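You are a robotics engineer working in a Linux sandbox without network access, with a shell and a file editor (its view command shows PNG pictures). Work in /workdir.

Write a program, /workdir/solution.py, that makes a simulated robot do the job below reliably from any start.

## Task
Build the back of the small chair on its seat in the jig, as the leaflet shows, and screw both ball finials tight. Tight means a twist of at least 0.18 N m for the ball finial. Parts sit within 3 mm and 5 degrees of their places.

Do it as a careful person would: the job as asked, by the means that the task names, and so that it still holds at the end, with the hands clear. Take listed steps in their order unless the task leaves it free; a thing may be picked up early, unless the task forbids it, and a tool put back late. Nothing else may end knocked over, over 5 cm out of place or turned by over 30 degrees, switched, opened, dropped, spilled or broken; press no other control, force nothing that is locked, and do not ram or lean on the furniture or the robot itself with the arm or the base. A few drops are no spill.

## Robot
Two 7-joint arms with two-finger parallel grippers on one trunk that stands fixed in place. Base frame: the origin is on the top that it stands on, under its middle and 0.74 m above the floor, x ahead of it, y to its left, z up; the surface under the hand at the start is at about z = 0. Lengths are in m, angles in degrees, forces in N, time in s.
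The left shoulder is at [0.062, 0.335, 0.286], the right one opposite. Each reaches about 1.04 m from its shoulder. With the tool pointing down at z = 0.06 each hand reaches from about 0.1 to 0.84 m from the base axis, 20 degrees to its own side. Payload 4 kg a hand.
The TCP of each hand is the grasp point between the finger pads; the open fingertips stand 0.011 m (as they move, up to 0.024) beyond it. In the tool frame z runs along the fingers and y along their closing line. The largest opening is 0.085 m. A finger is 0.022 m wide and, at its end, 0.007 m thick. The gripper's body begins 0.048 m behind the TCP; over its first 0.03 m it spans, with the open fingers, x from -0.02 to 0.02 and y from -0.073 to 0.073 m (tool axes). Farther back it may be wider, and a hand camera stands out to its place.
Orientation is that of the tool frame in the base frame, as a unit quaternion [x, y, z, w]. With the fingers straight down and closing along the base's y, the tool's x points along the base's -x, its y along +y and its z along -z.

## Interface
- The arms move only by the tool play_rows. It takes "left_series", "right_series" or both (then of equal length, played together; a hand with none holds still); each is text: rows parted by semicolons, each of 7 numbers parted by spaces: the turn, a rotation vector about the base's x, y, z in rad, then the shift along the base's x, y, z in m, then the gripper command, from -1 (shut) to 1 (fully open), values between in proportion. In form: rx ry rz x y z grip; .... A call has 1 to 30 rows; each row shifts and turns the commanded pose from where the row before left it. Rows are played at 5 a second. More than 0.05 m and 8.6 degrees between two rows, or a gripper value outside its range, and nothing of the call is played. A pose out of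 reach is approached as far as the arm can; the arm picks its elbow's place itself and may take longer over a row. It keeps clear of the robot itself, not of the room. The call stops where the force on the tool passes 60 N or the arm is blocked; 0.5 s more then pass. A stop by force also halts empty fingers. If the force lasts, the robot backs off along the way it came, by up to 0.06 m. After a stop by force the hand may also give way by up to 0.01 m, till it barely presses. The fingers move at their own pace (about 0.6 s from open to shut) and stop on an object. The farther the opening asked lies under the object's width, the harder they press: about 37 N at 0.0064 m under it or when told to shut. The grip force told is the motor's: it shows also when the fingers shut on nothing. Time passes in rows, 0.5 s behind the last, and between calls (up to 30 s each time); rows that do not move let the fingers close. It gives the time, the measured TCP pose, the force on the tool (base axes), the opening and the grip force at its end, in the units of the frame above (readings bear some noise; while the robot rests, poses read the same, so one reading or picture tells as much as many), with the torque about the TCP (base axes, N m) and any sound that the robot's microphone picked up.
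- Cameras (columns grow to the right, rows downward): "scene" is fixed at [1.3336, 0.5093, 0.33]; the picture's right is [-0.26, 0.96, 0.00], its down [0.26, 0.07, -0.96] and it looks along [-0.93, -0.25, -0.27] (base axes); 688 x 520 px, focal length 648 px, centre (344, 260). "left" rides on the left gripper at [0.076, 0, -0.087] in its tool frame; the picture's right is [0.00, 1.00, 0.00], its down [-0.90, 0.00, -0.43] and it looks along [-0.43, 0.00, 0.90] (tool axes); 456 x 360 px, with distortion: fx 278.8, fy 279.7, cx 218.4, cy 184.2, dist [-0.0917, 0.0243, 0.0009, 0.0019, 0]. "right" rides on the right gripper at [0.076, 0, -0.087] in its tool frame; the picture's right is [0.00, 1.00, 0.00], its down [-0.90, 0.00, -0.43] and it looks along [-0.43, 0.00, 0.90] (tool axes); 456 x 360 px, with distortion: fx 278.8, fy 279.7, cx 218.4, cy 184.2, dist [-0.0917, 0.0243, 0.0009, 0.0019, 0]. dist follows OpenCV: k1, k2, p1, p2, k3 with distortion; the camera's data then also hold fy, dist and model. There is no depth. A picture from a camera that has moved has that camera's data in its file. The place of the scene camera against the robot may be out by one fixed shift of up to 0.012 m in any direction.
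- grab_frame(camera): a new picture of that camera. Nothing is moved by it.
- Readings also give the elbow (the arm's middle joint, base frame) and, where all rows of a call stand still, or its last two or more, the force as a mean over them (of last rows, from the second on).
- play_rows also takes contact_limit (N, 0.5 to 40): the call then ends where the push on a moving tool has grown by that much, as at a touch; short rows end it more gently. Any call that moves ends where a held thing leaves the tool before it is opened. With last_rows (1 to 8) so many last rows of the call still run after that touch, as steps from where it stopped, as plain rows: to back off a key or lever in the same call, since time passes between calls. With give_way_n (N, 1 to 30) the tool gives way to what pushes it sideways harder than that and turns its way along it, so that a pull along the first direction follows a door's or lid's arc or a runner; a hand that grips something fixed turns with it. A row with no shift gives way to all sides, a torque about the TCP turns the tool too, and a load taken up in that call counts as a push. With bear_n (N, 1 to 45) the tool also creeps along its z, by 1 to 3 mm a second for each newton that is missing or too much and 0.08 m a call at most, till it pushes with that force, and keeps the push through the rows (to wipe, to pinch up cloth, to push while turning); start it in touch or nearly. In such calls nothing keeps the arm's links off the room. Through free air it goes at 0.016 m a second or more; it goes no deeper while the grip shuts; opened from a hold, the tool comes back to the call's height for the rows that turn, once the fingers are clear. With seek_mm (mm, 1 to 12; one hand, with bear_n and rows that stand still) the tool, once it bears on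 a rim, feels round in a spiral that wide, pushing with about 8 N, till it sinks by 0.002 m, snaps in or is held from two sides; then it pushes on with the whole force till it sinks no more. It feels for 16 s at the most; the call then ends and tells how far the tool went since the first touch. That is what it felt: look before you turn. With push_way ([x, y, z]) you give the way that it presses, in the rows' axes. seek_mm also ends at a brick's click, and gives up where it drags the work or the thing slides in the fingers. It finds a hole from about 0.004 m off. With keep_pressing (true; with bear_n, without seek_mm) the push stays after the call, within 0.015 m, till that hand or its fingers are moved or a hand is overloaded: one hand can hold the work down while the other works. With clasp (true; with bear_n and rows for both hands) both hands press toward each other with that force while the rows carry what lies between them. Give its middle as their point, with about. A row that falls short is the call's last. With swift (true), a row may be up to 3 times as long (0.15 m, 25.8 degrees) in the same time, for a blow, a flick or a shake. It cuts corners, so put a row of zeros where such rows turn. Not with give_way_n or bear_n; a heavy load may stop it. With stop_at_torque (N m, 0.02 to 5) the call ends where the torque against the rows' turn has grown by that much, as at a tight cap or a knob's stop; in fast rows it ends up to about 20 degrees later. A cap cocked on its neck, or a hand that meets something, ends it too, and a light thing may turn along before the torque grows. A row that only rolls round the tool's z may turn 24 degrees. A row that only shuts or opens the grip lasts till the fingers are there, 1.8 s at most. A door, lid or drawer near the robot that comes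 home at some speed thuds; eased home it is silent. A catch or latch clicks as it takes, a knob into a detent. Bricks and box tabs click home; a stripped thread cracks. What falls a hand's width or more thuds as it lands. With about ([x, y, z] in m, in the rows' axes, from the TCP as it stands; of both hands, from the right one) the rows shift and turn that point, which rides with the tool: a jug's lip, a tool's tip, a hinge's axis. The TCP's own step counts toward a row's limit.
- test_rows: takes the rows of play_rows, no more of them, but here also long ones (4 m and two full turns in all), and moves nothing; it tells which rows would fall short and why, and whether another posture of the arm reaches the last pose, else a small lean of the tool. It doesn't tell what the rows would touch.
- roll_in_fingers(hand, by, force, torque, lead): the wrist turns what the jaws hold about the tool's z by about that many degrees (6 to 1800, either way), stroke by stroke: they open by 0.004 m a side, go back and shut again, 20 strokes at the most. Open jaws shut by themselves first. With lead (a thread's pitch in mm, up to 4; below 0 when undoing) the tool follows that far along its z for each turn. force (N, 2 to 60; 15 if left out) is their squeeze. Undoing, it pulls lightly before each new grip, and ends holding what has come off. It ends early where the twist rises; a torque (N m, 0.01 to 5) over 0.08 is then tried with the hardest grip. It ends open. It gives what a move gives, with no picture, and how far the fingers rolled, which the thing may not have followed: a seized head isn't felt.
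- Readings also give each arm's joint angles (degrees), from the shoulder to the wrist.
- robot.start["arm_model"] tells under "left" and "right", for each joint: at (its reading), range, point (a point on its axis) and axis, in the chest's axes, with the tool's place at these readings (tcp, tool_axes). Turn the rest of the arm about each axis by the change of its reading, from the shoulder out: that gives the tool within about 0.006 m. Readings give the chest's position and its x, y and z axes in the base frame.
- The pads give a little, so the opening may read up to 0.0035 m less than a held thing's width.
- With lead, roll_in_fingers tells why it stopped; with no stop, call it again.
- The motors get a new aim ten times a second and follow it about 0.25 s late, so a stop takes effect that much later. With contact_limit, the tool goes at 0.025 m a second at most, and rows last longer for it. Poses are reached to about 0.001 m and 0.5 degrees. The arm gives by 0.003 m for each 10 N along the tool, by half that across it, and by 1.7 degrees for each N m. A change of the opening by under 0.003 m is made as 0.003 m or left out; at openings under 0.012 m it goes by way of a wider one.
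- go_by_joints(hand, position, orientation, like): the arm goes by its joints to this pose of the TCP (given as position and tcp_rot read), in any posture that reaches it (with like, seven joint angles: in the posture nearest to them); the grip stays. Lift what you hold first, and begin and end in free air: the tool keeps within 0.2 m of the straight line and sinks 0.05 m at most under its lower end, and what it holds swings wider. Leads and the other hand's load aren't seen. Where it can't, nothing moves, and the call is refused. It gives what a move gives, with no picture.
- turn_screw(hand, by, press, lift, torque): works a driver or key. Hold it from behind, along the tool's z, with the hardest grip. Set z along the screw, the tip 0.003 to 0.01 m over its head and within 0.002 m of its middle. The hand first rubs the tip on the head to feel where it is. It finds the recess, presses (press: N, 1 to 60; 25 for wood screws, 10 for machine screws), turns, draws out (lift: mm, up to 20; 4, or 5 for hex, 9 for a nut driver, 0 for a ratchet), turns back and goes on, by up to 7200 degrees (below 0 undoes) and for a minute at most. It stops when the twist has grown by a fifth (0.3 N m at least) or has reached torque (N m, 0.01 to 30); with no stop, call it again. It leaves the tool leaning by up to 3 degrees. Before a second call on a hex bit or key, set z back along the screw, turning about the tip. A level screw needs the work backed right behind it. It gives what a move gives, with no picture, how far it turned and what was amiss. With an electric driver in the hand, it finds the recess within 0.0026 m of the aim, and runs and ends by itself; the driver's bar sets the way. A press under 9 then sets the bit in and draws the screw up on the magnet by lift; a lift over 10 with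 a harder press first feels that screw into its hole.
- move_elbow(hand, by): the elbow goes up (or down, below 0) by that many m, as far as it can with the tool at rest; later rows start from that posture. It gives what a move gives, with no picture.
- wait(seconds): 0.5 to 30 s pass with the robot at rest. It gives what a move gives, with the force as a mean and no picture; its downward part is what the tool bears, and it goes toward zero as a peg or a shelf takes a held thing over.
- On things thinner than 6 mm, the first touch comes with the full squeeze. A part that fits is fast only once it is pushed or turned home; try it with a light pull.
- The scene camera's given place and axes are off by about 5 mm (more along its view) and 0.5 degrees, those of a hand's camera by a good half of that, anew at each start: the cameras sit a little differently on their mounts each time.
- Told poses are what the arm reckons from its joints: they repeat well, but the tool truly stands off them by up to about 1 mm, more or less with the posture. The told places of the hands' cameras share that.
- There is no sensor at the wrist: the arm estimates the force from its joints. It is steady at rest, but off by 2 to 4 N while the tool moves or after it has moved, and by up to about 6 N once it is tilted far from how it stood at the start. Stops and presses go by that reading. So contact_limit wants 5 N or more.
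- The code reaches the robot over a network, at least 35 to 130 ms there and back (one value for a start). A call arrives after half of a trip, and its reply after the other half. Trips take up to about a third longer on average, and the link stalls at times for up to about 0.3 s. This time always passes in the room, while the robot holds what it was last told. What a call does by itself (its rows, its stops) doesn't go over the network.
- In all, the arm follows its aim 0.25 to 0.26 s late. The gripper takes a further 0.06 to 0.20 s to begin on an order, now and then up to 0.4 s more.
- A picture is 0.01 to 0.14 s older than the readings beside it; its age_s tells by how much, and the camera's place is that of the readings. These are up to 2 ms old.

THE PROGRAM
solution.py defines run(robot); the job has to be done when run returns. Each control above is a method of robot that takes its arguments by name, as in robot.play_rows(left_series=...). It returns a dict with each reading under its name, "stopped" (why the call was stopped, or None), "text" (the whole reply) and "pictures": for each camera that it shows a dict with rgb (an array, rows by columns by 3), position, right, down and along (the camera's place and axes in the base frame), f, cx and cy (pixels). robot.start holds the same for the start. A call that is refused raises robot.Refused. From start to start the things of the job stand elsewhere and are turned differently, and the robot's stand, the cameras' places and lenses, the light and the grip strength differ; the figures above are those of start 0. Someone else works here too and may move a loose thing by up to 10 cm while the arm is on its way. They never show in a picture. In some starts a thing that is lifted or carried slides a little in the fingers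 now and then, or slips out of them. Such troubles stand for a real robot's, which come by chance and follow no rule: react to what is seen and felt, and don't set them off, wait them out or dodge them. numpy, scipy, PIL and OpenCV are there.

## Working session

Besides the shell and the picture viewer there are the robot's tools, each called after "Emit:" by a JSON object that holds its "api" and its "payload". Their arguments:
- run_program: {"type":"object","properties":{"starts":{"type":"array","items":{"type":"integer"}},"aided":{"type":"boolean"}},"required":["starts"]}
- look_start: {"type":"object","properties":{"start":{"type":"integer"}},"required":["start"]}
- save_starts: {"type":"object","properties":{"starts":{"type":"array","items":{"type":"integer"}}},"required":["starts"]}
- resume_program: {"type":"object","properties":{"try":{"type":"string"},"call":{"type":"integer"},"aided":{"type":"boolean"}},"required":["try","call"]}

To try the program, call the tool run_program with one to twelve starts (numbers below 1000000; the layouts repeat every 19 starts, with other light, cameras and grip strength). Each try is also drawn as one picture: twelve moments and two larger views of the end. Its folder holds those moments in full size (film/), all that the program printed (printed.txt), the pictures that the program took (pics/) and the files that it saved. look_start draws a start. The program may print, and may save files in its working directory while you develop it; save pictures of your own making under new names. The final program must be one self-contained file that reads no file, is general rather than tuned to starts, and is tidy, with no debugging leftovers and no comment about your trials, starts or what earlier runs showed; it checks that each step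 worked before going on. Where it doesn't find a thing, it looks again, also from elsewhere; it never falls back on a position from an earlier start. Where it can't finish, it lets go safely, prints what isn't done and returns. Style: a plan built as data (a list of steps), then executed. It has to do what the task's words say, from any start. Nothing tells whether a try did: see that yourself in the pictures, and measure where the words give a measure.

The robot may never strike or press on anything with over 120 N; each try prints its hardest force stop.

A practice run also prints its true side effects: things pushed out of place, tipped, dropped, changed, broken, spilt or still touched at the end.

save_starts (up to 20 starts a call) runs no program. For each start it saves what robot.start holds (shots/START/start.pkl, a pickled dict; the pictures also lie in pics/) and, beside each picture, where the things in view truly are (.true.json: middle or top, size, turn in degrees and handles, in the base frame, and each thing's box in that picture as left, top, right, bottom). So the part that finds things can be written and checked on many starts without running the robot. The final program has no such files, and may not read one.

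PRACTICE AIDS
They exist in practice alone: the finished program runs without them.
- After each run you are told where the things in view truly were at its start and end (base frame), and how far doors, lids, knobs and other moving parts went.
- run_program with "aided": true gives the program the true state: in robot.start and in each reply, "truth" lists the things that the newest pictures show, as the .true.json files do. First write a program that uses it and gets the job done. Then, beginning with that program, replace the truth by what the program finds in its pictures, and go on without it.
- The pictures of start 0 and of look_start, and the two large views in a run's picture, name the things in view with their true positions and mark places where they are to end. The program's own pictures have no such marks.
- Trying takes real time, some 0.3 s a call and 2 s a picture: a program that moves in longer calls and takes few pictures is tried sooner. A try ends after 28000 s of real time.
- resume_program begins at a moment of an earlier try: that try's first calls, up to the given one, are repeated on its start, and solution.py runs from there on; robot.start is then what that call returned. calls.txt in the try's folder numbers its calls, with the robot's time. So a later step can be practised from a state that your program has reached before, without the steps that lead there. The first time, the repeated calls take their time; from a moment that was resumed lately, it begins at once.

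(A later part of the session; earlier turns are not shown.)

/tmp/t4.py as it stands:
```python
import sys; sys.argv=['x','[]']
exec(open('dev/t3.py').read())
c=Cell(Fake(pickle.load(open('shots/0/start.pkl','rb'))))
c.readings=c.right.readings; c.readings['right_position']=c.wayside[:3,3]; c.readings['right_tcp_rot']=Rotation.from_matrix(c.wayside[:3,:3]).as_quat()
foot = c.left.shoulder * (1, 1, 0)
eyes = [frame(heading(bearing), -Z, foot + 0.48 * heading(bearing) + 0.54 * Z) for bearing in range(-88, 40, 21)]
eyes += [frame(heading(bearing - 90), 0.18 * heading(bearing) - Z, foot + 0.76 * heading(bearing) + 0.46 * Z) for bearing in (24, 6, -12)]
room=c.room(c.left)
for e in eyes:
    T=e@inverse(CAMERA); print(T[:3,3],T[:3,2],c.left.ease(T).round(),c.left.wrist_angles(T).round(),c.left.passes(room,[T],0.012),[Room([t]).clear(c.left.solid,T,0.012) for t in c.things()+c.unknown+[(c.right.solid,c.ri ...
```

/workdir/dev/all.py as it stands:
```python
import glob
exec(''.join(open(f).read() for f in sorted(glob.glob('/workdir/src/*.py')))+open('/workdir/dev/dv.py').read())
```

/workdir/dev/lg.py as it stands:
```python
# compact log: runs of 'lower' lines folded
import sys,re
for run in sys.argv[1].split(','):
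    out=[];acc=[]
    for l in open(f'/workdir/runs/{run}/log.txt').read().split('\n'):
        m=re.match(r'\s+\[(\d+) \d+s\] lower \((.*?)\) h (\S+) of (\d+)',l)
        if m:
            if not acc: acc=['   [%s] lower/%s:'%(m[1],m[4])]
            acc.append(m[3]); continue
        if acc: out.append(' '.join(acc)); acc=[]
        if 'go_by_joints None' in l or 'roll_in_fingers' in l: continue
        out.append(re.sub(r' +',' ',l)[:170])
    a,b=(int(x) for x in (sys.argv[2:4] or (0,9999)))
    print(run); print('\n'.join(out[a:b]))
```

Emit:
{"api": "run_program", "payload": {"starts": [110,111,112,113,114,115,116,117,118,119], "aided": true}}

```text
start 110: the program ran to its end; ended at 2276 s after 1367 calls; force stops 0; side effects: none; picture: runs/035_start110/film.png
truly, at the start (base frame, m): chair post middle [0.12, -0.05, 0.123], turned 45.0 degrees; chair post middle [0.17, 0.0, 0.123], turned 45.0 degrees; lower back rail middle [0.574, 0.297, 0.01], turned 137.0 degrees; turned spindle middle [0.144, -0.117, 0.084], turned 45.0 degrees; turned spindle middle [0.175, -0.086, 0.084], turned 45.0 degrees; turned spindle middle [0.206, -0.055, 0.084], turned 45.0 degrees; turned spindle middle [0.238, -0.024, 0.084], turned 45.0 degrees; vase splat middle [0.24, -0.12, 0.084], turned 45.0 degrees; arched crest rail middle [0.648, 0.371, 0.023], turned 148.0 degrees; ball finial middle [0.735, 0.479, 0.013], turned 136.0 degrees; ball finial middle [0.715, 0.417, 0.013], turned 123.0 degrees; small chair seat middle [0.431, 0.134, 0.025], turned 45.0 degrees; leaflet middle [0.467, 0.64, 0.133], turned 36.0 degrees
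truly, at the end (base frame, m): chair post middle [0.276, 0.113, 0.136], turned 45.0 degrees; chair post middle [0.453, 0.289, 0.136], turned -135.0 degrees; lower back rail middle [0.364, 0.201, 0.081], turned 45.0 degrees; turned spindle middle [0.302, 0.139, 0.151], turned 45.0 degrees; turned spindle middle [0.327, 0.164, 0.151], turned 45.0 degrees; turned spindle middle [0.401, 0.238, 0.151], turned 45.0 degrees; turned spindle middle [0.426, 0.263, 0.151], turned 45.0 degrees; vase splat middle [0.364, 0.201, 0.151], turned 45.0 degrees; arched crest rail middle [0.364, 0.201, 0.235], turned -135.0 degrees; ball finial middle [0.276, 0.113, 0.267], turned -40.0 degrees; ball finial middle [0.453, 0.289, 0.267], turned 113.0 degrees; small chair seat middle [0.431, 0.134, 0.025], turned 45.0 degrees

start 111: the program ran to its end; ended at 1038 s after 640 calls; force stops 0; side effects: none; picture: runs/035_start111/film.png
truly, at the start (base frame, m): chair post middle [0.085, -0.085, 0.123], turned 45.0 degrees; chair post middle [0.134, -0.035, 0.123], turned 45.0 degrees; lower back rail middle [0.581, 0.248, 0.01], turned 135.0 degrees; turned spindle middle [0.109, -0.153, 0.084], turned 45.0 degrees; turned spindle middle [0.14, -0.122, 0.084], turned 45.0 degrees; turned spindle middle [0.171, -0.091, 0.084], turned 45.0 degrees; turned spindle middle [0.202, -0.059, 0.084], turned 45.0 degrees; vase splat middle [0.205, -0.156, 0.084], turned 45.0 degrees; arched crest rail middle [0.578, 0.348, 0.023], turned 145.0 degrees; ball finial middle [0.665, 0.467, 0.013], turned -138.0 degrees; ball finial middle [0.693, 0.338, 0.013], turned 109.0 degrees; small chair seat middle [0.396, 0.099, 0.025], turned 45.0 degrees; leaflet middle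 [0.371, 0.523, 0.133], turned 47.0 degrees
truly, at the end (base frame, m): chair post middle [0.241, 0.078, 0.136], turned 45.0 degrees; chair post middle [0.418, 0.254, 0.136], turned -135.0 degrees; lower back rail middle [0.395, 0.099, 0.047], turned 45.0 degrees; turned spindle middle [0.109, -0.153, 0.084], turned 45.0 degrees; turned spindle middle [0.14, -0.122, 0.084], turned 45.0 degrees; turned spindle middle [0.171, -0.091, 0.084], turned 45.0 degrees; turned spindle middle [0.202, -0.059, 0.084], turned 45.0 degrees; vase splat middle [0.205, -0.156, 0.084], turned 45.0 degrees; arched crest rail middle [0.578, 0.348, 0.023], turned 145.0 degrees; ball finial middle [0.665, 0.467, 0.013], turned -138.0 degrees; ball finial middle [0.693, 0.338, 0.013], turned 109.0 degrees

start 112: the program ran to its end; ended at 1919 s after 1164 calls; force stops 0; side effects: none; picture: runs/035_start112/film.png
truly, at the start (base frame, m): chair post middle [0.085, -0.085, 0.123], turned 45.0 degrees; chair post middle [0.134, -0.035, 0.123], turned 45.0 degrees; lower back rail middle [0.654, 0.347, 0.01], turned 126.0 degrees; turned spindle middle [0.109, -0.153, 0.084], turned 45.0 degrees; turned spindle middle [0.14, -0.122, 0.084], turned 45.0 degrees; turned spindle middle [0.171, -0.091, 0.084], turned 45.0 degrees; turned spindle middle [0.202, -0.059, 0.084], turned 45.0 degrees; vase splat middle [0.205, -0.156, 0.084], turned 45.0 degrees; arched crest rail middle [0.573, 0.289, 0.023], turned 143.0 degrees; ball finial middle [0.467, 0.297, 0.013], turned 52.0 degrees; ball finial middle [0.404, 0.361, 0.013], turned -94.0 degrees; small chair seat middle [0.396, 0.099, 0.025], turned 45.0 degrees; leaflet middle [0.4, 0.615, 0.133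], turned 43.0 degrees
truly, at the end (base frame, m): chair post middle [0.24, 0.077, 0.136], turned 45.0 degrees; chair post middle [0.417, 0.254, 0.136], turned 135.0 degrees; lower back rail middle [0.329, 0.166, 0.081], turned 45.0 degrees; turned spindle middle [0.267, 0.103, 0.151], turned 45.0 degrees; turned spindle middle [0.293, 0.129, 0.151], turned 45.0 degrees; turned spindle middle [0.366, 0.202, 0.151], turned 45.0 degrees; turned spindle middle [0.391, 0.228, 0.151], turned 45.0 degrees; vase splat middle [0.329, 0.166, 0.151], turned 45.0 degrees; arched crest rail middle [0.329, 0.166, 0.235], turned -135.0 degrees; ball finial middle [0.24, 0.077, 0.267], turned 26.0 degrees; ball finial middle [0.417, 0.254, 0.267], turned 129.0 degrees; small chair seat middle [0.396, 0.099, 0.025], turned 45.0 degrees

start 113: the program ran to its end; ended at 647 s after 384 calls; force stops 1, the hardest at 67 N; side effects: none; picture: runs/035_start113/film.png
truly, at the start (base frame, m): chair post middle [0.12, -0.05, 0.123], turned 45.0 degrees; chair post middle [0.17, 0.0, 0.123], turned 45.0 degrees; lower back rail middle [0.599, 0.274, 0.01], turned 136.0 degrees; turned spindle middle [0.144, -0.117, 0.084], turned 45.0 degrees; turned spindle middle [0.175, -0.086, 0.084], turned 45.0 degrees; turned spindle middle [0.206, -0.055, 0.084], turned 45.0 degrees; turned spindle middle [0.238, -0.024, 0.084], turned 45.0 degrees; vase splat middle [0.24, -0.12, 0.084], turned 45.0 degrees; arched crest rail middle [0.636, 0.385, 0.023], turned -29.0 degrees; ball finial middle [0.84, 0.348, 0.013], turned -103.0 degrees; ball finial middle [0.774, 0.441, 0.013], turned -102.0 degrees; leaflet middle [0.395, 0.605, 0.133], turned 38.0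 degrees; small chair seat middle [0.431, 0.134, 0.025], turned 45.0 degrees
truly, at the end (base frame, m): chair post middle [0.276, 0.113, 0.136], turned -135.0 degrees; lower back rail middle [0.4, 0.162, 0.047], turned -135.0 degrees; turned spindle middle [0.144, -0.117, 0.084], turned 45.0 degrees; turned spindle middle [0.175, -0.086, 0.084], turned 45.0 degrees; turned spindle middle [0.206, -0.055, 0.084], turned 45.0 degrees; turned spindle middle [0.238, -0.024, 0.084], turned 45.0 degrees; vase splat middle [0.24, -0.12, 0.084], turned 45.0 degrees; arched crest rail middle [0.636, 0.385, 0.023], turned -29.0 degrees; ball finial middle [0.84, 0.348, 0.013], turned -103.0 degrees; ball finial middle [0.774, 0.441, 0.013], turned -102.0 degrees

start 114: the program ran to its end; ended at 2090 s after 1221 calls; force stops 0; side effects: ch finial0 on the floor; picture: runs/035_start114/film.png
truly, at the start (base frame, m): chair post middle [0.12, -0.05, 0.123], turned 45.0 degrees; chair post middle [0.17, 0.0, 0.123], turned 45.0 degrees; lower back rail middle [0.611, 0.271, 0.01], turned -44.0 degrees; turned spindle middle [0.144, -0.117, 0.084], turned 45.0 degrees; turned spindle middle [0.175, -0.086, 0.084], turned 45.0 degrees; turned spindle middle [0.206, -0.055, 0.084], turned 45.0 degrees; turned spindle middle [0.238, -0.024, 0.084], turned 45.0 degrees; vase splat middle [0.24, -0.12, 0.084], turned 45.0 degrees; arched crest rail middle [0.699, 0.371, 0.023], turned -67.0 degrees; ball finial middle [0.853, 0.418, 0.013], turned -98.0 degrees; ball finial middle [0.391, 0.351, 0.013], turned 32.0 degrees; small chair seat middle [0.431, 0.134, 0.025], turned 45.0 degrees; leaflet middle [0.41, 0.599, 0.133], turned 39.0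 degrees
truly, at the end (base frame, m): chair post middle [0.276, 0.113, 0.136], turned 45.0 degrees; chair post middle [0.452, 0.29, 0.136], turned 134.0 degrees; lower back rail middle [0.364, 0.201, 0.081], turned 45.0 degrees; turned spindle middle [0.302, 0.139, 0.151], turned 60.0 degrees; turned spindle middle [0.327, 0.164, 0.151], turned 45.0 degrees; turned spindle middle [0.401, 0.238, 0.151], turned 42.0 degrees; turned spindle middle [0.426, 0.263, 0.151], turned 58.0 degrees; vase splat middle [0.364, 0.201, 0.151], turned 45.0 degrees; arched crest rail middle [0.364, 0.201, 0.235], turned 45.0 degrees; ball finial middle [0.452, 0.29, 0.267], turned -49.0 degrees

start 115: the program ran to its end; ended at 2040 s after 1181 calls; force stops 0; side effects: none; picture: runs/035_start115/film.png
truly, at the start (base frame, m): chair post middle [0.12, -0.05, 0.123], turned 45.0 degrees; chair post middle [0.17, 0.0, 0.123], turned 45.0 degrees; lower back rail middle [0.599, 0.276, 0.01], turned 137.0 degrees; turned spindle middle [0.144, -0.117, 0.084], turned 45.0 degrees; turned spindle middle [0.175, -0.086, 0.084], turned 45.0 degrees; turned spindle middle [0.206, -0.055, 0.084], turned 45.0 degrees; turned spindle middle [0.238, -0.024, 0.084], turned 45.0 degrees; vase splat middle [0.24, -0.12, 0.084], turned 45.0 degrees; arched crest rail middle [0.649, 0.338, 0.023], turned 129.0 degrees; ball finial middle [0.812, 0.437, 0.013], turned 10.0 degrees; ball finial middle [0.624, 0.458, 0.013], turned 114.0 degrees; leaflet middle [0.324, 0.582, 0.133], turned 45.0 degrees; small chair seat middle [0.431, 0.134, 0.025], turned 45.0 degrees
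truly, at the end (base frame, m): chair post middle [0.276, 0.113, 0.136], turned 45.0 degrees; chair post middle [0.452, 0.29, 0.136], turned -135.0 degrees; lower back rail middle [0.364, 0.202, 0.081], turned -135.0 degrees; turned spindle middle [0.261, 0.16, 0.06], turned -172.0 degrees; turned spindle middle [0.327, 0.165, 0.151], turned 45.0 degrees; turned spindle middle [0.401, 0.238, 0.151], turned 45.0 degrees; turned spindle middle [0.426, 0.264, 0.151], turned 45.0 degrees; vase splat middle [0.316, -0.115, 0.016], turned -42.0 degrees; arched crest rail middle [0.364, 0.202, 0.235], turned 45.0 degrees; ball finial middle [0.276, 0.114, 0.267], turned -32.0 degrees; ball finial middle [0.452, 0.29, 0.267], turned -63.0 degrees; small chair seat middle [0.431, 0.134, 0.025], turned 45.0 degrees

start 116: the program ran to its end; ended at 2090 s after 1267 calls; force stops 1, the hardest at 60 N; side effects: none; picture: runs/035_start116/film.png
truly, at the start (base frame, m): chair post middle [0.12, -0.05, 0.123], turned 45.0 degrees; chair post middle [0.17, 0.0, 0.123], turned 45.0 degrees; lower back rail middle [0.609, 0.279, 0.01], turned 137.0 degrees; turned spindle middle [0.144, -0.117, 0.084], turned 45.0 degrees; turned spindle middle [0.175, -0.086, 0.084], turned 45.0 degrees; turned spindle middle [0.206, -0.055, 0.084], turned 45.0 degrees; turned spindle middle [0.238, -0.024, 0.084], turned 45.0 degrees; vase splat middle [0.24, -0.12, 0.084], turned 45.0 degrees; arched crest rail middle [0.63, 0.374, 0.023], turned -38.0 degrees; ball finial middle [0.719, 0.418, 0.013], turned 37.0 degrees; ball finial middle [0.664, 0.483, 0.013], turned -148.0 degrees; leaflet middle [0.414, 0.607, 0.133], turned 55.0 degrees; small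 chair seat middle [0.431, 0.134, 0.025], turned 45.0 degrees
truly, at the end (base frame, m): chair post middle [0.276, 0.113, 0.136], turned -135.0 degrees; chair post middle [0.453, 0.29, 0.136], turned -45.0 degrees; lower back rail middle [0.364, 0.202, 0.081], turned 45.0 degrees; turned spindle middle [0.302, 0.14, 0.151], turned 30.0 degrees; turned spindle middle [0.328, 0.165, 0.151], turned 45.0 degrees; turned spindle middle [0.401, 0.239, 0.151], turned 45.0 degrees; turned spindle middle [0.426, 0.264, 0.151], turned 30.0 degrees; vase splat middle [0.364, 0.202, 0.151], turned 45.0 degrees; arched crest rail middle [0.364, 0.201, 0.235], turned -135.0 degrees; ball finial middle [0.276, 0.113, 0.267], turned 0.0 degrees; ball finial middle [0.453, 0.29, 0.267], turned 132.0 degrees; small chair seat middle [0.432, 0.134, 0.025], turned 45.0 degrees

start 117: the program ran to its end; ended at 1058 s after 583 calls; force stops 0; side effects: none; picture: runs/035_start117/film.png
truly, at the start (base frame, m): chair post middle [0.12, -0.05, 0.123], turned 45.0 degrees; chair post middle [0.17, 0.0, 0.123], turned 45.0 degrees; lower back rail middle [0.601, 0.3, 0.01], turned 132.0 degrees; turned spindle middle [0.144, -0.117, 0.084], turned 45.0 degrees; turned spindle middle [0.175, -0.086, 0.084], turned 45.0 degrees; turned spindle middle [0.206, -0.055, 0.084], turned 45.0 degrees; turned spindle middle [0.238, -0.024, 0.084], turned 45.0 degrees; vase splat middle [0.24, -0.12, 0.084], turned 45.0 degrees; arched crest rail middle [0.664, 0.336, 0.023], turned 139.0 degrees; ball finial middle [0.64, 0.457, 0.013], turned 57.0 degrees; ball finial middle [0.829, 0.41, 0.013], turned -98.0 degrees; leaflet middle [0.39, 0.497, 0.133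], turned 48.0 degrees; small chair seat middle [0.431, 0.134, 0.025], turned 45.0 degrees
truly, at the end (base frame, m): chair post middle [0.275, 0.113, 0.136], turned 44.0 degrees; chair post middle [0.452, 0.29, 0.136], turned -135.0 degrees; lower back rail middle [0.502, 0.157, 0.047], turned 41.0 degrees; turned spindle middle [0.144, -0.117, 0.084], turned 45.0 degrees; turned spindle middle [0.175, -0.086, 0.084], turned 45.0 degrees; turned spindle middle [0.206, -0.055, 0.084], turned 45.0 degrees; turned spindle middle [0.238, -0.024, 0.084], turned 45.0 degrees; vase splat middle [0.24, -0.12, 0.084], turned 45.0 degrees; arched crest rail middle [0.664, 0.336, 0.023], turned 139.0 degrees; ball finial middle [0.64, 0.457, 0.013], turned 57.0 degrees; ball finial middle [0.829, 0.41, 0.013], turned -98.0 degrees

start 118: the program ran to its end; ended at 1792 s after 1113 calls; force stops 0; side effects: none; picture: runs/035_start118/film.png
truly, at the start (base frame, m): chair post middle [0.12, -0.05, 0.123], turned 45.0 degrees; chair post middle [0.17, 0.0, 0.123], turned 45.0 degrees; lower back rail middle [0.564, 0.385, 0.01], turned 151.0 degrees; turned spindle middle [0.144, -0.117, 0.084], turned 45.0 degrees; turned spindle middle [0.175, -0.086, 0.084], turned 45.0 degrees; turned spindle middle [0.206, -0.055, 0.084], turned 45.0 degrees; turned spindle middle [0.238, -0.024, 0.084], turned 45.0 degrees; vase splat middle [0.24, -0.12, 0.084], turned 45.0 degrees; arched crest rail middle [0.823, 0.374, 0.023], turned -137.0 degrees; ball finial middle [0.694, 0.41, 0.013], turned 139.0 degrees; ball finial middle [0.547, 0.555, 0.013], turned -29.0 degrees; leaflet middle [0.347, 0.597, 0.133], turned 47.0 degrees; small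 chair seat middle [0.431, 0.134, 0.025], turned 45.0 degrees
truly, at the end (base frame, m): chair post middle [0.276, 0.114, 0.136], turned -45.0 degrees; chair post middle [0.452, 0.29, 0.136], turned -135.0 degrees; lower back rail middle [0.364, 0.202, 0.081], turned -135.0 degrees; turned spindle middle [0.301, 0.14, 0.151], turned 60.0 degrees; turned spindle middle [0.327, 0.165, 0.151], turned 45.0 degrees; turned spindle middle [0.401, 0.239, 0.151], turned 45.0 degrees; turned spindle middle [0.427, 0.264, 0.151], turned 60.0 degrees; vase splat middle [0.364, 0.202, 0.151], turned 45.0 degrees; arched crest rail middle [0.364, 0.202, 0.235], turned -135.0 degrees; ball finial middle [0.452, 0.29, 0.267], turned -173.0 degrees; ball finial middle [0.276, 0.114, 0.267], turned 88.0 degrees; small chair seat middle [0.431, 0.134, 0.025], turned 45.0 degrees

start 119: the program ran to its end; ended at 1271 s after 753 calls; force stops 0; side effects: none; picture: runs/035_start119/film.png
truly, at the start (base frame, m): chair post middle [0.049, -0.12, 0.123], turned 45.0 degrees; chair post middle [0.099, -0.071, 0.123], turned 45.0 degrees; lower back rail middle [0.514, 0.211, 0.01], turned 136.0 degrees; turned spindle middle [0.073, -0.188, 0.084], turned 45.0 degrees; turned spindle middle [0.105, -0.157, 0.084], turned 45.0 degrees; turned spindle middle [0.136, -0.126, 0.084], turned 45.0 degrees; turned spindle middle [0.167, -0.095, 0.084], turned 45.0 degrees; vase splat middle [0.17, -0.191, 0.084], turned 45.0 degrees; arched crest rail middle [0.566, 0.251, 0.023], turned 139.0 degrees; ball finial middle [0.63, 0.368, 0.013], turned -116.0 degrees; ball finial middle [0.606, 0.303, 0.013], turned 65.0 degrees; leaflet middle [0.381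, 0.546, 0.133], turned 57.0 degrees; small chair seat middle [0.361, 0.064, 0.025], turned 45.0 degrees
truly, at the end (base frame, m): chair post middle [0.205, 0.042, 0.136], turned 46.0 degrees; chair post middle [0.382, 0.219, 0.136], turned -135.0 degrees; lower back rail middle [0.398, 0.045, 0.047], turned 45.0 degrees; turned spindle middle [0.073, -0.188, 0.084], turned 45.0 degrees; turned spindle middle [0.105, -0.157, 0.084], turned 45.0 degrees; turned spindle middle [0.136, -0.126, 0.084], turned 45.0 degrees; turned spindle middle [0.167, -0.095, 0.084], turned 45.0 degrees; vase splat middle [0.17, -0.191, 0.084], turned 45.0 degrees; arched crest rail middle [0.566, 0.251, 0.023], turned 139.0 degrees; ball finial middle [0.63, 0.368, 0.013], turned -116.0 degrees; ball finial middle [0.606, 0.303, 0.013], turned 65.0 degrees
```

```bash
cd /workdir; for s in 111 113; do python3 dev/lg.py 035_start$s 4 200 | cut -c1-210; done
```

```text
035_start111
 [52 64s] search finial [('0.92', 418)]
 [64 103s] jig [396.7 98.2 0. ] yaw 44.94 rack [-314.9 25.1 -0. ] 44.98 lost []
 [64 103s] left [-0.6 -2.7 3.3] [-0.27 0.05 -0.22] cast 0.04
 [64 103s] right [0. 0.9 5.5] [-0.18 0.03 -0.04] cast 0.00
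done: find the jig and the parts
 [73] move_elbow None : [[1.0, 0.0, 0.0], [0.0, 1.0, 0.0], [0.0, 0.0, 1.0]]
 [74 125s] picked post tilt 45 cost 5.0 open 33 width 24.0
DROP post lane row 13 at [-28 94 89] -> [([3, 246, 18], 97)]
 [80 138s] follow failed 24 goal [0.43 0.26 0.14] [-0.5 -0.5 -0.71] miss [-107.8 -109.5 7.4] 0.2 q [ 37. 37. -3. 132. -73. 46. -16.] [ 11. 36. 12. 112. -38. 74. -19.] min
first post: the post slipped out of the fingers
 [98 162s] search post [('0.91', 765), ('0.91', 765), ('0.91', 765)]
 [108 184s] confirm post True q0.83 n588 err[-0.4 0.6 0.7] tilt97/97
FOUND post [ 3 246 19] up [-0.25 0.96 -0.12]
 [115 194s] picked post tilt 8 cost 0.8 open 46 width 24.0
   [123] lower/0: 0.1
 [139 230s] confirm post True q0.75 n597 err[ 0.2 -0.3 0.1] tilt92/92
 [148] move_elbow None : [[1.0, 0.0, 0.0], [0.0, 1.0, 0.0], [0.0, 0.0, 1.0]]
 [149 248s] picked post tilt 47 cost 2.9 open 46 width 24.0
 [156 258s] watch q0.67 n259 seen [1. 1. 1.7] 0.2 err[-0.8 -1.1 -1. ] tilt1/0
   [161] lower/18: 17.0 -0.0
 [171 282s] inspect q0.68 n273 off [0.7 1.6 0.5] err[-0.5 0.1 1.1] tilt0/0
done: first post
 [182 300s] picked post tilt 45 cost 5.4 open 33 width 24.0
DROP post lane row 9 at [-200 93 105] -> [([-81, 106, 47], 92)]
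 [188 313s] follow failed 16 goal [0.23 0.06 0.13] [ 0.5 0.5 -0.71] miss [-51.9 -54.6 22.4] 0.1 q [ 93. 60. -22. 71. 35. 97. 13.] [ 80. 43. -23. 98. 37. 87. 14.] min ease
second post: the post slipped out of the fingers
 [208 340s] search post [('0.62', 727)]
 [219 359s] confirm post True q0.74 n596 err[ 1.5 -0.9 1.6] tilt92/92
FOUND post [-81 105 49] up [ 1. -0.04 -0.03]
 [222] move_elbow None : [[1.0, 0.0, 0.0], [0.0, 1.0, 0.0], [0.0, 0.0, 1.0]]
 [235 381s] picked post tilt 35 cost 12.2 open 39 width 17.7
   [240] lower/0: 3.8
 [257 411s] confirm post False q0.59 n516 err[ 3. -3.1 2. ] tilt92/90
 [276 450s] search post [('0.67', 801), ('0.59', 733), ('0.56', 687)]
 [288 475s] confirm post False q0.59 n596 err[-0.3 -0.2 -0.8] tilt92/93
 [302 493s] confirm post False q0.38 n509 err[ 180.2 -37.6 -109.3] tilt0/81
 [318 516s] search post [('0.67', 1415)]
 [329 546s] confirm post True q0.66 n579 err[0.7 1. 0.1] tilt92/92
FOUND post [ 1 -35 47] up [ 1. 0. -0.03]
 [340 560s] picked post tilt 47 cost 2.9 open 46 width 24.0
 [347 570s] watch q0.73 n233 seen [ 0.8 0.8 -1.7] 0.1 err[-0.2 0.1 1.4] tilt0/0
   [350] lower/18: 20.2 -0.1
 [359 592s] inspect q0.78 n265 off [0.5 0.5 0.3] err[ 0.1 -0.3 -0. ] tilt0/0
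done: second post
 [375 617s] confirm lower rail True q0.83 n765 err[ 0.3 -0.4 0. ] tilt0/0
 [383 628s] picked lower rail tilt 0 cost 0.2 open 52 width 29.9
DROP lower rail lane row 1 at [226 -25 91] -> [([258, -50, 43], 2)]
 [392 646s] follow failed 15 goal [0.41 0.08 0.12] [ 0. 0. -1.] miss [159.7 159.4 0.4] 0.2 q [-18. 52. -45. 78. 38. 66. 103.] [-16. 48. -47. 85. 38. 63. 96.] min ease 33 
lower rail: the lower rail slipped out of the fingers
 [414 680s] search lower rail [('0.84', 764), ('0.65', 1040), ('0.65', 1028)]
 [424 701s] confirm lower rail True q0.81 n798 err[-0.5 -1. 0. ] tilt2/2
FOUND lower rail [257 -51 43] up [ 0.03 -0.01 1. ]
 [433 713s] picked lower rail tilt 2 cost 0.0 open 52 width 29.9
 [439] STOP stopped in row 12 (left hand): the held thing left the tool; the commanded pose is now the measured one
 [440 723s] follow failed 15 goal [0.33 0.17 0.32] [ 0. 0. -1.] miss [ 29.7 -29.5 -14.2] 0.2 q [ 35. 31. 1. 105. -0. 44. -79.] [ 33. 8. 1. 99. -0. 74. -77.] min ease 27 :
lower rail: the lower rail slipped out of the fingers
 [458 752s] search lower rail [('0.65', 350), ('0.56', 361)]
 [468 772s] confirm lower rail False q0.59 n290 err[-1.5 4.5 -7. ] tilt0/89
 [481 787s] search lower rail []
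 [518 845s] search lower rail []
lower rail: the lower rail is nowhere to be seen
 [531 866s] search lower rail [('0.61', 322), ('0.61', 257), ('0.64', 201)]
 [541 884s] confirm lower rail True q0.68 n693 err[-0.2 -0.1 0. ] tilt0/0
FOUND lower rail [ 0 46 47] up [-0. -0. 1.]
 [553 900s] picked lower rail tilt 0 cost 0.5 open 52 width 29.9
DROP lower rail lane row 2 at [ 0 26 105] -> [([-1, 2, 47], 0)]
 [561 914s] follow failed 17 goal [0.33 0.17 0.32] [ 0. 0. -1.] miss [ 49. -49.2 -192.1] 0.1 q [ 24. 32. -15. 104. 11. 46. 90.] [ 22. 25. -15. 113. 9. 43. 92.] min ease 3
lower rail: the lower rail slipped out of the fingers
 [578 937s] search lower rail [('0.54', 508), ('0.57', 353)]
 [590 959s] confirm lower rail False q0.68 n275 err[-7.2 -3.5 -8.5] tilt0/175
 [608 994s] search lower rail []
 [640 1038s] search lower rail []
lower rail: the lower rail is nowhere to be seen
not done: lower rail, first spindle, second spindle, third spindle, fourth spindle, splat, crest rail, first finial, second finial
 [640 1038s] end; cpu 158

035_start113
 [70 119s] jig [431.9 133.7 0. ] yaw 45.03 rack [-314.9 24.8 -0. ] 45.02 lost []
 [70 119s] left [-1.4 0.6 3.2] [ 0.22 0.16 -0.18] cast 0.03
 [70 119s] right [-0.1 -0.4 4.7] [ 0.06 0.06 -0.1 ] cast 0.00
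done: find the jig and the parts
DROP post lane row 3 at [-280 90 44] -> [([-280, 91, 123], 0)]
 [82 145s] picked post tilt 45 cost 5.0 open 33 width 18.0
 [86 151s] watch q0.66 n302 seen [ -0.4 -0.4 -38.6] 0.5 MOVED err[ 0.3 -0.3 0.4] tilt0/0
   [89] lower/18: 18.0 0.0
 [101 174s] inspect q0.74 n299 off [ 0.7 -0.4 0.4] err[-0.7 -0.8 -0.9] tilt0/0
done: first post
 [112 192s] picked post tilt 45 cost 5.1 open 33 width 24.1
DROP post lane row 3 at [-331 90 120] -> [([-357, 90, 139], 8)]
 [117 202s] follow failed 19 goal [0.26 0.1 0.13] [ 0.5 0.5 -0.71] miss [-142.1 -149.4 37.5] 0.3 q [ 87. 57. -26. 81. 38. 93. 10.] [ 84. 49. -28. 83. 37. 98. 14.] min eas
second post: the left hand did not arrive: out of reach
 [119] STOP stopped in row 5 (left hand): the force on the tool passed its limit at 67 N (the readings are from after the stop); the commanded pose is now the measured on
 [119 204s] follow failed 5 goal [ 0.11 -0.06 0.12] [ 0.5 0.5 -0.71] miss [ 2.4 4.4 47. ] 3.5 q [ 84. 49. -28. 83. 37. 98. 14.] [ 88. 52. -26. 79. 37. 102. 13.] min ease 
 [139 229s] search post [('0.78', 719), ('0.77', 721), ('0.77', 720)]
 [151 254s] confirm post True q0.77 n537 err[ 0.9 -0.7 0. ] tilt14/14
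FOUND post [-377 93 130] up [-0.24 0.02 0.97]
 [163 271s] picked post tilt 31 cost 3.7 open 33 width 24.1
 [171 288s] watch q0.67 n228 seen [ 1.1 1.2 -0.7] 3.7 MOVED err[ 0.7 -0.1 1.1] tilt4/4
   [177] lower/18: 18.7 0.2
 [186 313s] inspect q0.77 n296 off [0.4 0.4 0.2] err[ 0.5 -0.2 -0.1] tilt0/0
done: second post
 [199 332s] confirm lower rail True q0.81 n774 err[1.2 0.3 0. ] tilt0/0
 [208 344s] picked lower rail tilt 0 cost 0.5 open 52 width 29.9
DROP lower rail lane row 6 at [ -1 46 207] -> [([-3, 43, 47], 0)]
 [219 370s] follow failed 15 goal [0.36 0.2 0.33] [ 0. 0. -1.] miss [ 34.2 -35.2 -90.3] 0.1 q [ 47. 33. 28. 104. -20. 49. -55.] [ 52. 15. 32. 105. -9. 62. -61.] min ease 
lower rail: the lower rail slipped out of the fingers
 [238 403s] search lower rail []
 [255 434s] search lower rail []
 [291 488s] search lower rail []
lower rail: the lower rail is nowhere to be seen
 [308 522s] search lower rail [('0.57', 570)]
 [318 540s] confirm lower rail False q0.51 n270 err[-54.2 31.3 -5.5] tilt0/165
 [337 576s] search lower rail [('0.54', 735)]
 [352 616s] confirm lower rail False q0.49 n292 err[-2.5 2.6 -7.6] tilt0/95
 [384 646s] search lower rail []
lower rail: the lower rail is nowhere to be seen
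not done: lower rail, first spindle, second spindle, third spindle, fourth spindle, splat, crest rail, first finial, second finial
 [384 646s] end; cpu 95
```

```bash
cd /workdir; for s in 117 119; do python3 dev/lg.py 035_start$s | sed -n '/done: second post/,$p' | cut -c1-170 | head -48; done
```

```text
done: second post
 [414 794s] confirm lower rail True q0.72 n774 err[ 0.2 -0.3 0. ] tilt0/0
 [423 806s] picked lower rail tilt 0 cost 0.5 open 52 width 30.1
DROP lower rail lane row 11 at [ 38 -25 90] -> [([65, -33, 47], 0)]
 [432 826s] follow failed 15 goal [0.45 0.12 0.12] [ 0. 0. -1.] miss [27. 26.9 0.1] 0.3 q [ 17. 50. 32. 70. -26. 67. -29.] [ 46. 35. 34. 101. -25. 52. -46.] min ease 34 :
lower rail: the lower rail slipped out of the fingers
 [448 847s] search lower rail [('0.53', 792)]
 [458 866s] confirm lower rail False q0.53 n636 err[ 0.1 0.4 -4.8] tilt0/3
 [475 892s] search lower rail [('0.64', 99)]
 [488 925s] confirm lower rail False q0.12 n497 err[-460.5 226.7 60.5] tilt0/21
 [519 955s] search lower rail []
lower rail: the lower rail is nowhere to be seen
 [532 973s] search lower rail []
 [551 1018s] search lower rail []
 [583 1058s] search lower rail []
lower rail: the lower rail is nowhere to be seen
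not done: lower rail, first spindle, second spindle, third spindle, fourth spindle, splat, crest rail, first finial, second finial
 [583 1058s] end; cpu 120

done: second post
 [264 432s] confirm lower rail True q0.81 n570 err[ 1.3 -0.1 1.5] tilt0/179
 [264 432s] hand over lower rail
 [272 447s] picked lower rail tilt 1 cost 2.8 open 39 width 30.0
 [280 468s] watch q0.65 n184 seen [ 0.9 -2.3 -2.1] 0.2 err[-0.6 3.1 1.8] tilt44/135
   [296] lower/0: 0.7
 [299 502s] handed over lower rail
 [314 531s] confirm lower rail True q0.65 n515 err[0.6 1.3 0. ] tilt90/90
 [319 537s] hand over lower rail
 [328 554s] picked lower rail tilt 0 cost 0.0 open 42 width 20.1
 [335 566s] watch q0.66 n247 seen [-0.5 -0.9 -0.8] 0.1 err[ 0.6 0.4 -0.4] tilt135/45
 [340] move_elbow None : [[1.0, 0.0, 0.0], [0.0, 1.0, 0.0], [0.0, 0.0, 1.0]]
   [355] lower/0: -0.5
 [358 614s] handed over lower rail
 [373 645s] confirm lower rail False q0.58 n550 err[-1.6 -1.5 0. ] tilt180/0
 [388 668s] search lower rail [('0.56', 680), ('0.54', 776)]
 [404 700s] confirm lower rail False q0.56 n577 err[-12.6 -13.1 7. ] tilt180/79
 [414 709s] confirm lower rail False q0.53 n582 err[8.6 7.2 0.9] tilt180/179
 [427 725s] search lower rail [('0.55', 1260)]
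 [438 754s] confirm lower rail True q0.62 n541 err[-9.1 -8.9 0. ] tilt180/180
FOUND lower rail [-11 -40 47] up [-0. 0. -1.]
 [438 754s] hand over lower rail
 [449 774s] picked lower rail tilt 0 cost 0.2 open 52 width 30.0
 [456 787s] watch q0.75 n175 seen [ 0.6 -0.9 -0.8] 0.1 err[12.7 -1.4 1.2] tilt135/135
   [472] lower/0: -0.4
 [475 821s] handed over lower rail
 [490 846s] confirm lower rail False q0.57 n527 err[8.4 8.5 0. ] tilt90/90
 [506 870s] search lower rail [('0.61', 701), ('0.59', 698), ('0.56', 426)]
 [517 892s] confirm lower rail False q0.60 n555 err[8.3 8.4 1.4] tilt90/91
 [531 910s] confirm lower rail True q0.59 n580 err[-9.1 -8. 0. ] tilt90/90
FOUND lower rail [-24 -39 52] up [-0. -1. -0.]
 [531 910s] hand over lower rail
 [543 935s] picked lower rail tilt 0 cost 0.0 open 42 width 20.1
 [552 957s] watch q0.61 n244 seen [ 0.2 -0.4 -0.3] 0.6 err[-11.1 4.3 0.1] tilt45/45
   [570] lower/0: -0.0
 [573 993s] handed over lower rail
 [588 1024s] confirm lower rail False q0.53 n546 err[-8.6 -9.5 0. ] tilt0/0
 [603 1048s] search lower rail []
 [619 1076s] search lower rail [('0.53', 690)]
 [632 1105s] confirm lower rail False q0.44 n442 err[-40.1 -36.2 -7.8] tilt0/110
 [671 1145s] search lower rail []
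lower rail: the lower rail is nowhere to be seen
 [687 1168s] search lower rail [('0.55', 362), ('0.54', 377)]
 [698 1187s] confirm lower rail False q0.40 n358 err[ 7.1 11.6 -7.7] tilt0/77
 [713 1210s] search lower rail []
 [715] move_elbow None : [[1.0, 0.0, 0.0], [0.0, 1.0, 0.0], [0.0, 0.0, 1.0]]
 [753 1271s] search lower rail []
lower rail: the lower rail is nowhere to be seen
```

```bash
cd /workdir; cat dev/st.py dev/pm.py dev/bench.py; python3 dev/pm.py 035_start113 "220-256" 4 0.8
```

```text
# offline: rebuild a Cell from a run's saved state.  c,S=revive(run,call)
exec(open('dev/t4.py').read().split("if __name__")[0])
KINDS={k.name:k for k in (POST,SPINDLE,SPLAT,RAIL,CREST,FINIAL)}
_w=open('dev/wrap.py').read(); exec(_w[_w.index('def restore'):_w.index("wrap(Cell,'next_part'")])
class Fake:
    class Refused(Exception): pass
    def __init__(s,st): s.start=st
def revive(run,call=10**9):
    S=load(run); n=int(run.split('start')[1])%19
    st=pickle.load(open(f'shots/{n}/start.pkl','rb'))
    s=[s for s in pickle.load(open(f'runs/{run}/states.pkl','rb')) if s['n']<=call][-1]
    c=Cell(Fake(st)); restore(c,s)
    c.left.readings.update([x for x in S if int(x['tag'])<=call][-1]['read'])
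    for h in c.hands: h.aim=h.pose
    return c,S
# usage: pm.py RUN "tags or a-b" cols scale
import sys,cv2,glob,pickle,numpy as np
run=sys.argv[1]; cols=int(sys.argv[3]) if len(sys.argv)>3 else 3; sc=float(sys.argv[4]) if len(sys.argv)>4 else 1
want=[]
for w in sys.argv[2].split():
    a=[int(x) for x in w.split('-')]; want+=range(a[0],a[-1]+1)
ims=[]
for s in pickle.load(open(glob.glob('runs/%s/shots.pkl'%run)[0],'rb')):
    if int(s['tag']) in want:
        im=cv2.imdecode(s['pic']['png'],1)[...,::-1]; im=cv2.resize((255*(im/255.)**0.8).astype(np.uint8),(int(456*sc),int(360*sc)),interpolation=cv2.INTER_CUBIC if sc>1 else cv2.INTER_AREA); cv2.putText(im,s['tag']+s['cam'][0],(3,14),0,0.5,(0,255,255),1); ims.append(im)
while len(ims)%cols: ims.append(ims[0]*0)
cv2.imwrite('/tmp/m.png',np.vstack([np.hstack(ims[i:i+cols]) for i in range(0,len(ims),cols)]))
# collect every recorded search for a lost part into /tmp/bench/*.pkl
exec(open('dev/st.py').read())
import os
os.makedirs('/workdir/bench',exist_ok=True)
for d in sorted(glob.glob('runs/0[23]*_start*')):
    run=os.path.basename(d)
    if not os.path.exists(d+'/states.pkl') or not os.path.exists(d+'/log.txt'): continue
    L=open(d+'/log.txt').read().split('\n'); ST=pickle.load(open(d+'/states.pkl','rb'))
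    if not ST: continue
    raw=pickle.load(open(d+'/shots.pkl','rb')); prev=0; seen=set()
    for l in L:
        m=re.match(r'\s+\[(\d+) \d+s\] (\w+)(.*)',l)
        if not m: continue
        n=int(m[1])
        if m[2]=='search' and n>ST[0]['n']:
            kind=next(k for k in KINDS.values() if m[3].strip().startswith(k.name))
            shots=[s for s in raw if prev<int(s['tag'])<=n and s['cam']=='left']
            shots=shots[-10:] if len(shots)>=10 else shots[-4:]
            st=[s for s in ST if s['n']<=n][-1]
            T={}
            for s in [s for s in raw if int(shots[0]['tag'])<=int(s['tag'])<=n]:
                for t in s['truth'] or []:
                    if kind_of(t['name']): T[(t['name'],tuple(np.round(t['centre'],3)))]=t
            T=list(T.values())
            known=[];
            for name,rest,sure,lost,built in st['parts']:
                k=KINDS[name]; c=carry(rest,k.solid.middle)
                hit=[t for t in T if kind_of(t['name']) is k and np.linalg.norm(c-t['centre'])<0.008]
                if k is kind and not hit and not built: continue
                if lost is not None or (built and not hit and k in (SPINDLE,SPLAT,FINIAL) and carry(inverse(st['jig']),c)[2]<0.12): continue
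                known.append((name,rest)); T=[t for t in T if not any(t is h for h in hit)]
            loose=[t for t in T if kind_of(t['name']) is kind]
            pickle.dump(dict(run=run,n=n,kind=kind.name,shots=shots,state=st,known=known,loose=loose,old=m[3]),open(f'bench/{run}_{n:04d}.pkl','wb'))
        if m[2] in('search','confirm','picked','watch','inspect'): prev=n
```

View /tmp/m.png

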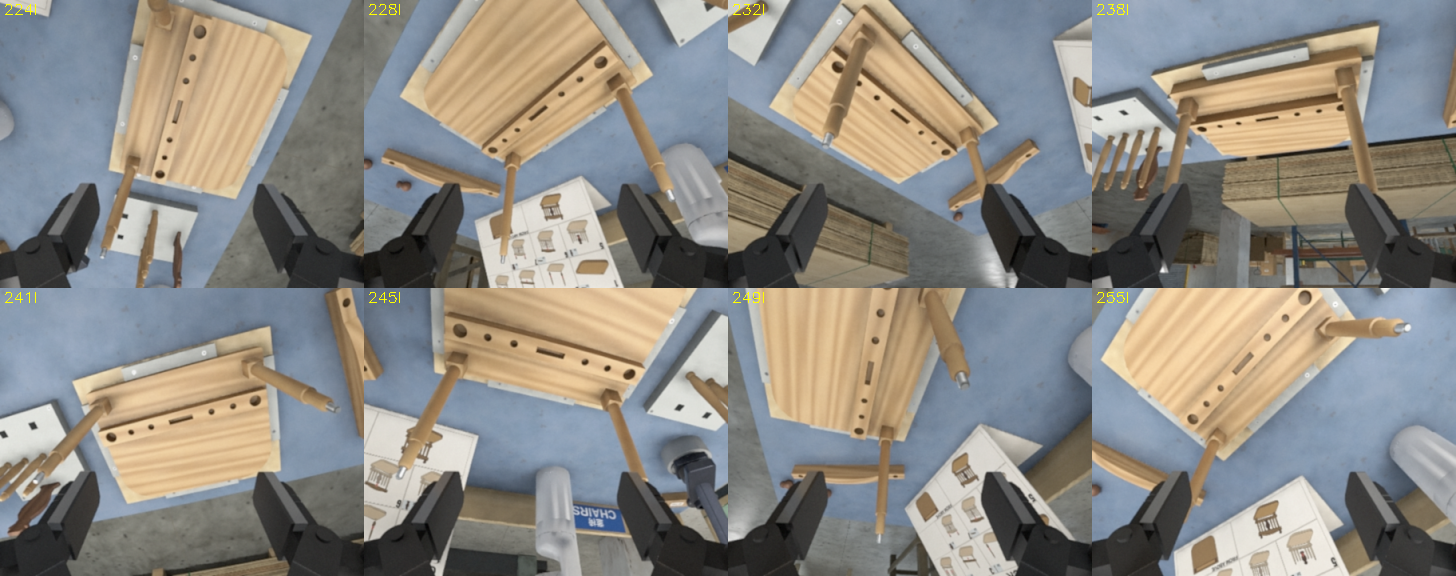

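```bash
cd /workdir; export OMP_NUM_THREADS=1; cat dev/t4.py | head -40; python3 dev/lg.py 035_start119 0 26 | cut -c1-150; python3 dev/pm.py 035_start119 "250-264 360-373" 3 1
```

```text
# offline: accuracy of two-camera fits of held / placed parts
exec(open('dev/all.py').read())
import re,sys
def nums(s): return np.array([float(x) for x in re.findall(r'-?\d+\.?\d*',s)])
def session(run):
    S=load(run); import os
    f=glob.glob('runs/%s/log.txt'%run) or glob.glob('runs/%s/printed.txt'%run); L=open(f[0]).read().split('\n')
    M={}
    for l in L:
        m=re.match(r'\s+\[\d+ \d+s\] (left|right) \[(.*)\] \[(.*)\] cast (.*)',l)
        if m: M[m[1]]=Mount(); M[m[1]].error=np.r_[nums(m[2])*MM,np.radians(nums(m[3]))]; M[m[1]].cast=float(m[4])
        m=re.match(r'\s+\[\d+ \d+s\] jig \[(.*?)\] yaw (\S+)',l)
        if m: jig=shift(*nums(m[1])*MM)@turn(Z,float(m[2]))
    return S,L,M,jig
GOALS=[(s.arguments[0],s.arguments[1]) for s in PLAN[1:-1]]
def cases(run):
    S,L,M,jig=session(run); by={int(s['tag']):s for s in S}; true=seat_true(alltruth(S[:10]))
    for l in L:
        m=re.match(r'\s+\[(\d+) \d+s\] (watch|inspect)',l)
        if not m or int(m[1]) not in by or int(m[1])-1 not in by: continue
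        a,b=by[int(m[1])-1],by[int(m[1])]
        if a['cam']==b['cam']: continue
        T={(t['name'],tuple(t['centre'])):t for s in(a,b) for t in s['truth'] if kind_of(t['name'])}.values()
        tl=tool(a['read'],'left'); 
        t=min(T,key=lambda t:np.linalg.norm((np.array(t['centre'])-tl[:3,3])*(1,1,0.15)))
        if t['tilt']>1 or np.linalg.norm((np.array(t['centre'])-tl[:3,3])[:2])>0.04: continue
        k=kind_of(t['name']); pose=shift(*t['centre'])@turn(Z,45)@shift(*-k.solid.middle)
        things=[(JIG,jig)]
        for kk,spot in GOALS:
            g=true@place(*spot)
            if any(u is not t and kind_of(u['name']) is kk and np.linalg.norm(carry(g,kk.solid.middle)-u['centre'])<0.004 for u in T) and np.linalg.norm(carry(g,kk.solid.middle)-t['centre'])>0.004: things.append((kk.solid,jig@place(*spot)))
        yield dict(mode=m[2],n=int(m[1]),kind=k,pose=pose,views={s['cam']:mkview(s,M[s['cam']]) for s in(a,b)},things=things,tool=tl,jig=jig,true=true)
if __name__=='__main__' and len(sys.argv)>1:
    C=[c for r in('023_start2','023_start3','023_start5','023_start8') for c in cases(r)]
    pickle.dump([{k:(v.name if k=='kind' else v) for k,v in c.items() if k not in('things','views')} for c in C],open('/tmp/cases.pkl','wb'))
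    print(len(C))
035_start119
 [6] move_elbow None : [[1.0, 0.0, 0.0], [0.0, 1.0, 0.0], [0.0, 0.0, 1.0]]
 [58 70s] search lower rail [('0.70', 1905)]
 [58 70s] search crest rail [('0.75', 1470)]
 [58 70s] search finial [('0.84', 318), ('0.78', 299)]
 [58 70s] search finial [('0.78', 299)]
 [71 110s] jig [361.1 63.8 0. ] yaw 45.07 rack [-315.1 24.8 0. ] 44.92 lost []
 [71 110s] left [-0.7 2.2 -3.4] [ 0.13 -0.15 0.33] cast -0.01
 [71 110s] right [2.5 3.1 5.7] [ 0.13 -0.16 0.21] cast 0.00
done: find the jig and the parts
 [83] move_elbow None : [[1.0, 0.0, 0.0], [0.0, 1.0, 0.0], [0.0, 0.0, 1.0]]
 [84 132s] picked post tilt 45 cost 5.0 open 33 width 23.9
DROP post lane row 8 at [-126 91 88] -> [([-117, 88, 151], 14)]
 [89 143s] follow failed 24 goal [0.39 0.23 0.14] [-0.5 -0.5 -0.71] miss [-174.3 -180.3 6.6] 0.1 q [ 39. 38. -13. 132. -80. 38. -18.] [ 21. 30. -1. 12
first post: the left hand did not arrive: out of reach
 [92 146s] follow failed 8 goal [ 0.11 -0.06 0.12] [-0.5 -0.5 -0.71] miss [-2.1 -2.5 5.5] 1.6 q [ 21. 30. -1. 126. -50. 57. -26.] [ 39. 33. -13. 131. 
 [110 163s] search post [('0.62', 715), ('0.61', 711), ('0.56', 779)]
 [120 185s] confirm post False q0.63 n522 err[ 1.4 2.2 -9.6] tilt19/18
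 [136 211s] search post [('0.68', 942), ('0.67', 951), ('0.65', 909)]
 [149 242s] confirm post True q0.69 n508 err[-0.3 0.6 -1. ] tilt19/19
FOUND post [-316 87 127] up [-0.32 -0.04 0.95]
 [160 259s] picked post tilt 41 cost 5.2 open 33 width 24.3
   [166] lower/0: 1.3
 [187 306s] confirm post True q0.65 n603 err[-1. 0.3 1.1] tilt92/92
 [196] move_elbow None : [[1.0, 0.0, 0.0], [0.0, 1.0, 0.0], [0.0, 0.0, 1.0]]
 [197 323s] picked post tilt 47 cost 3.5 open 46 width 23.9
 [205 338s] watch q0.74 n244 seen [ 2. 2. -1.3] 1.0 err[ 0.7 -0. 1.1] tilt1/0
```

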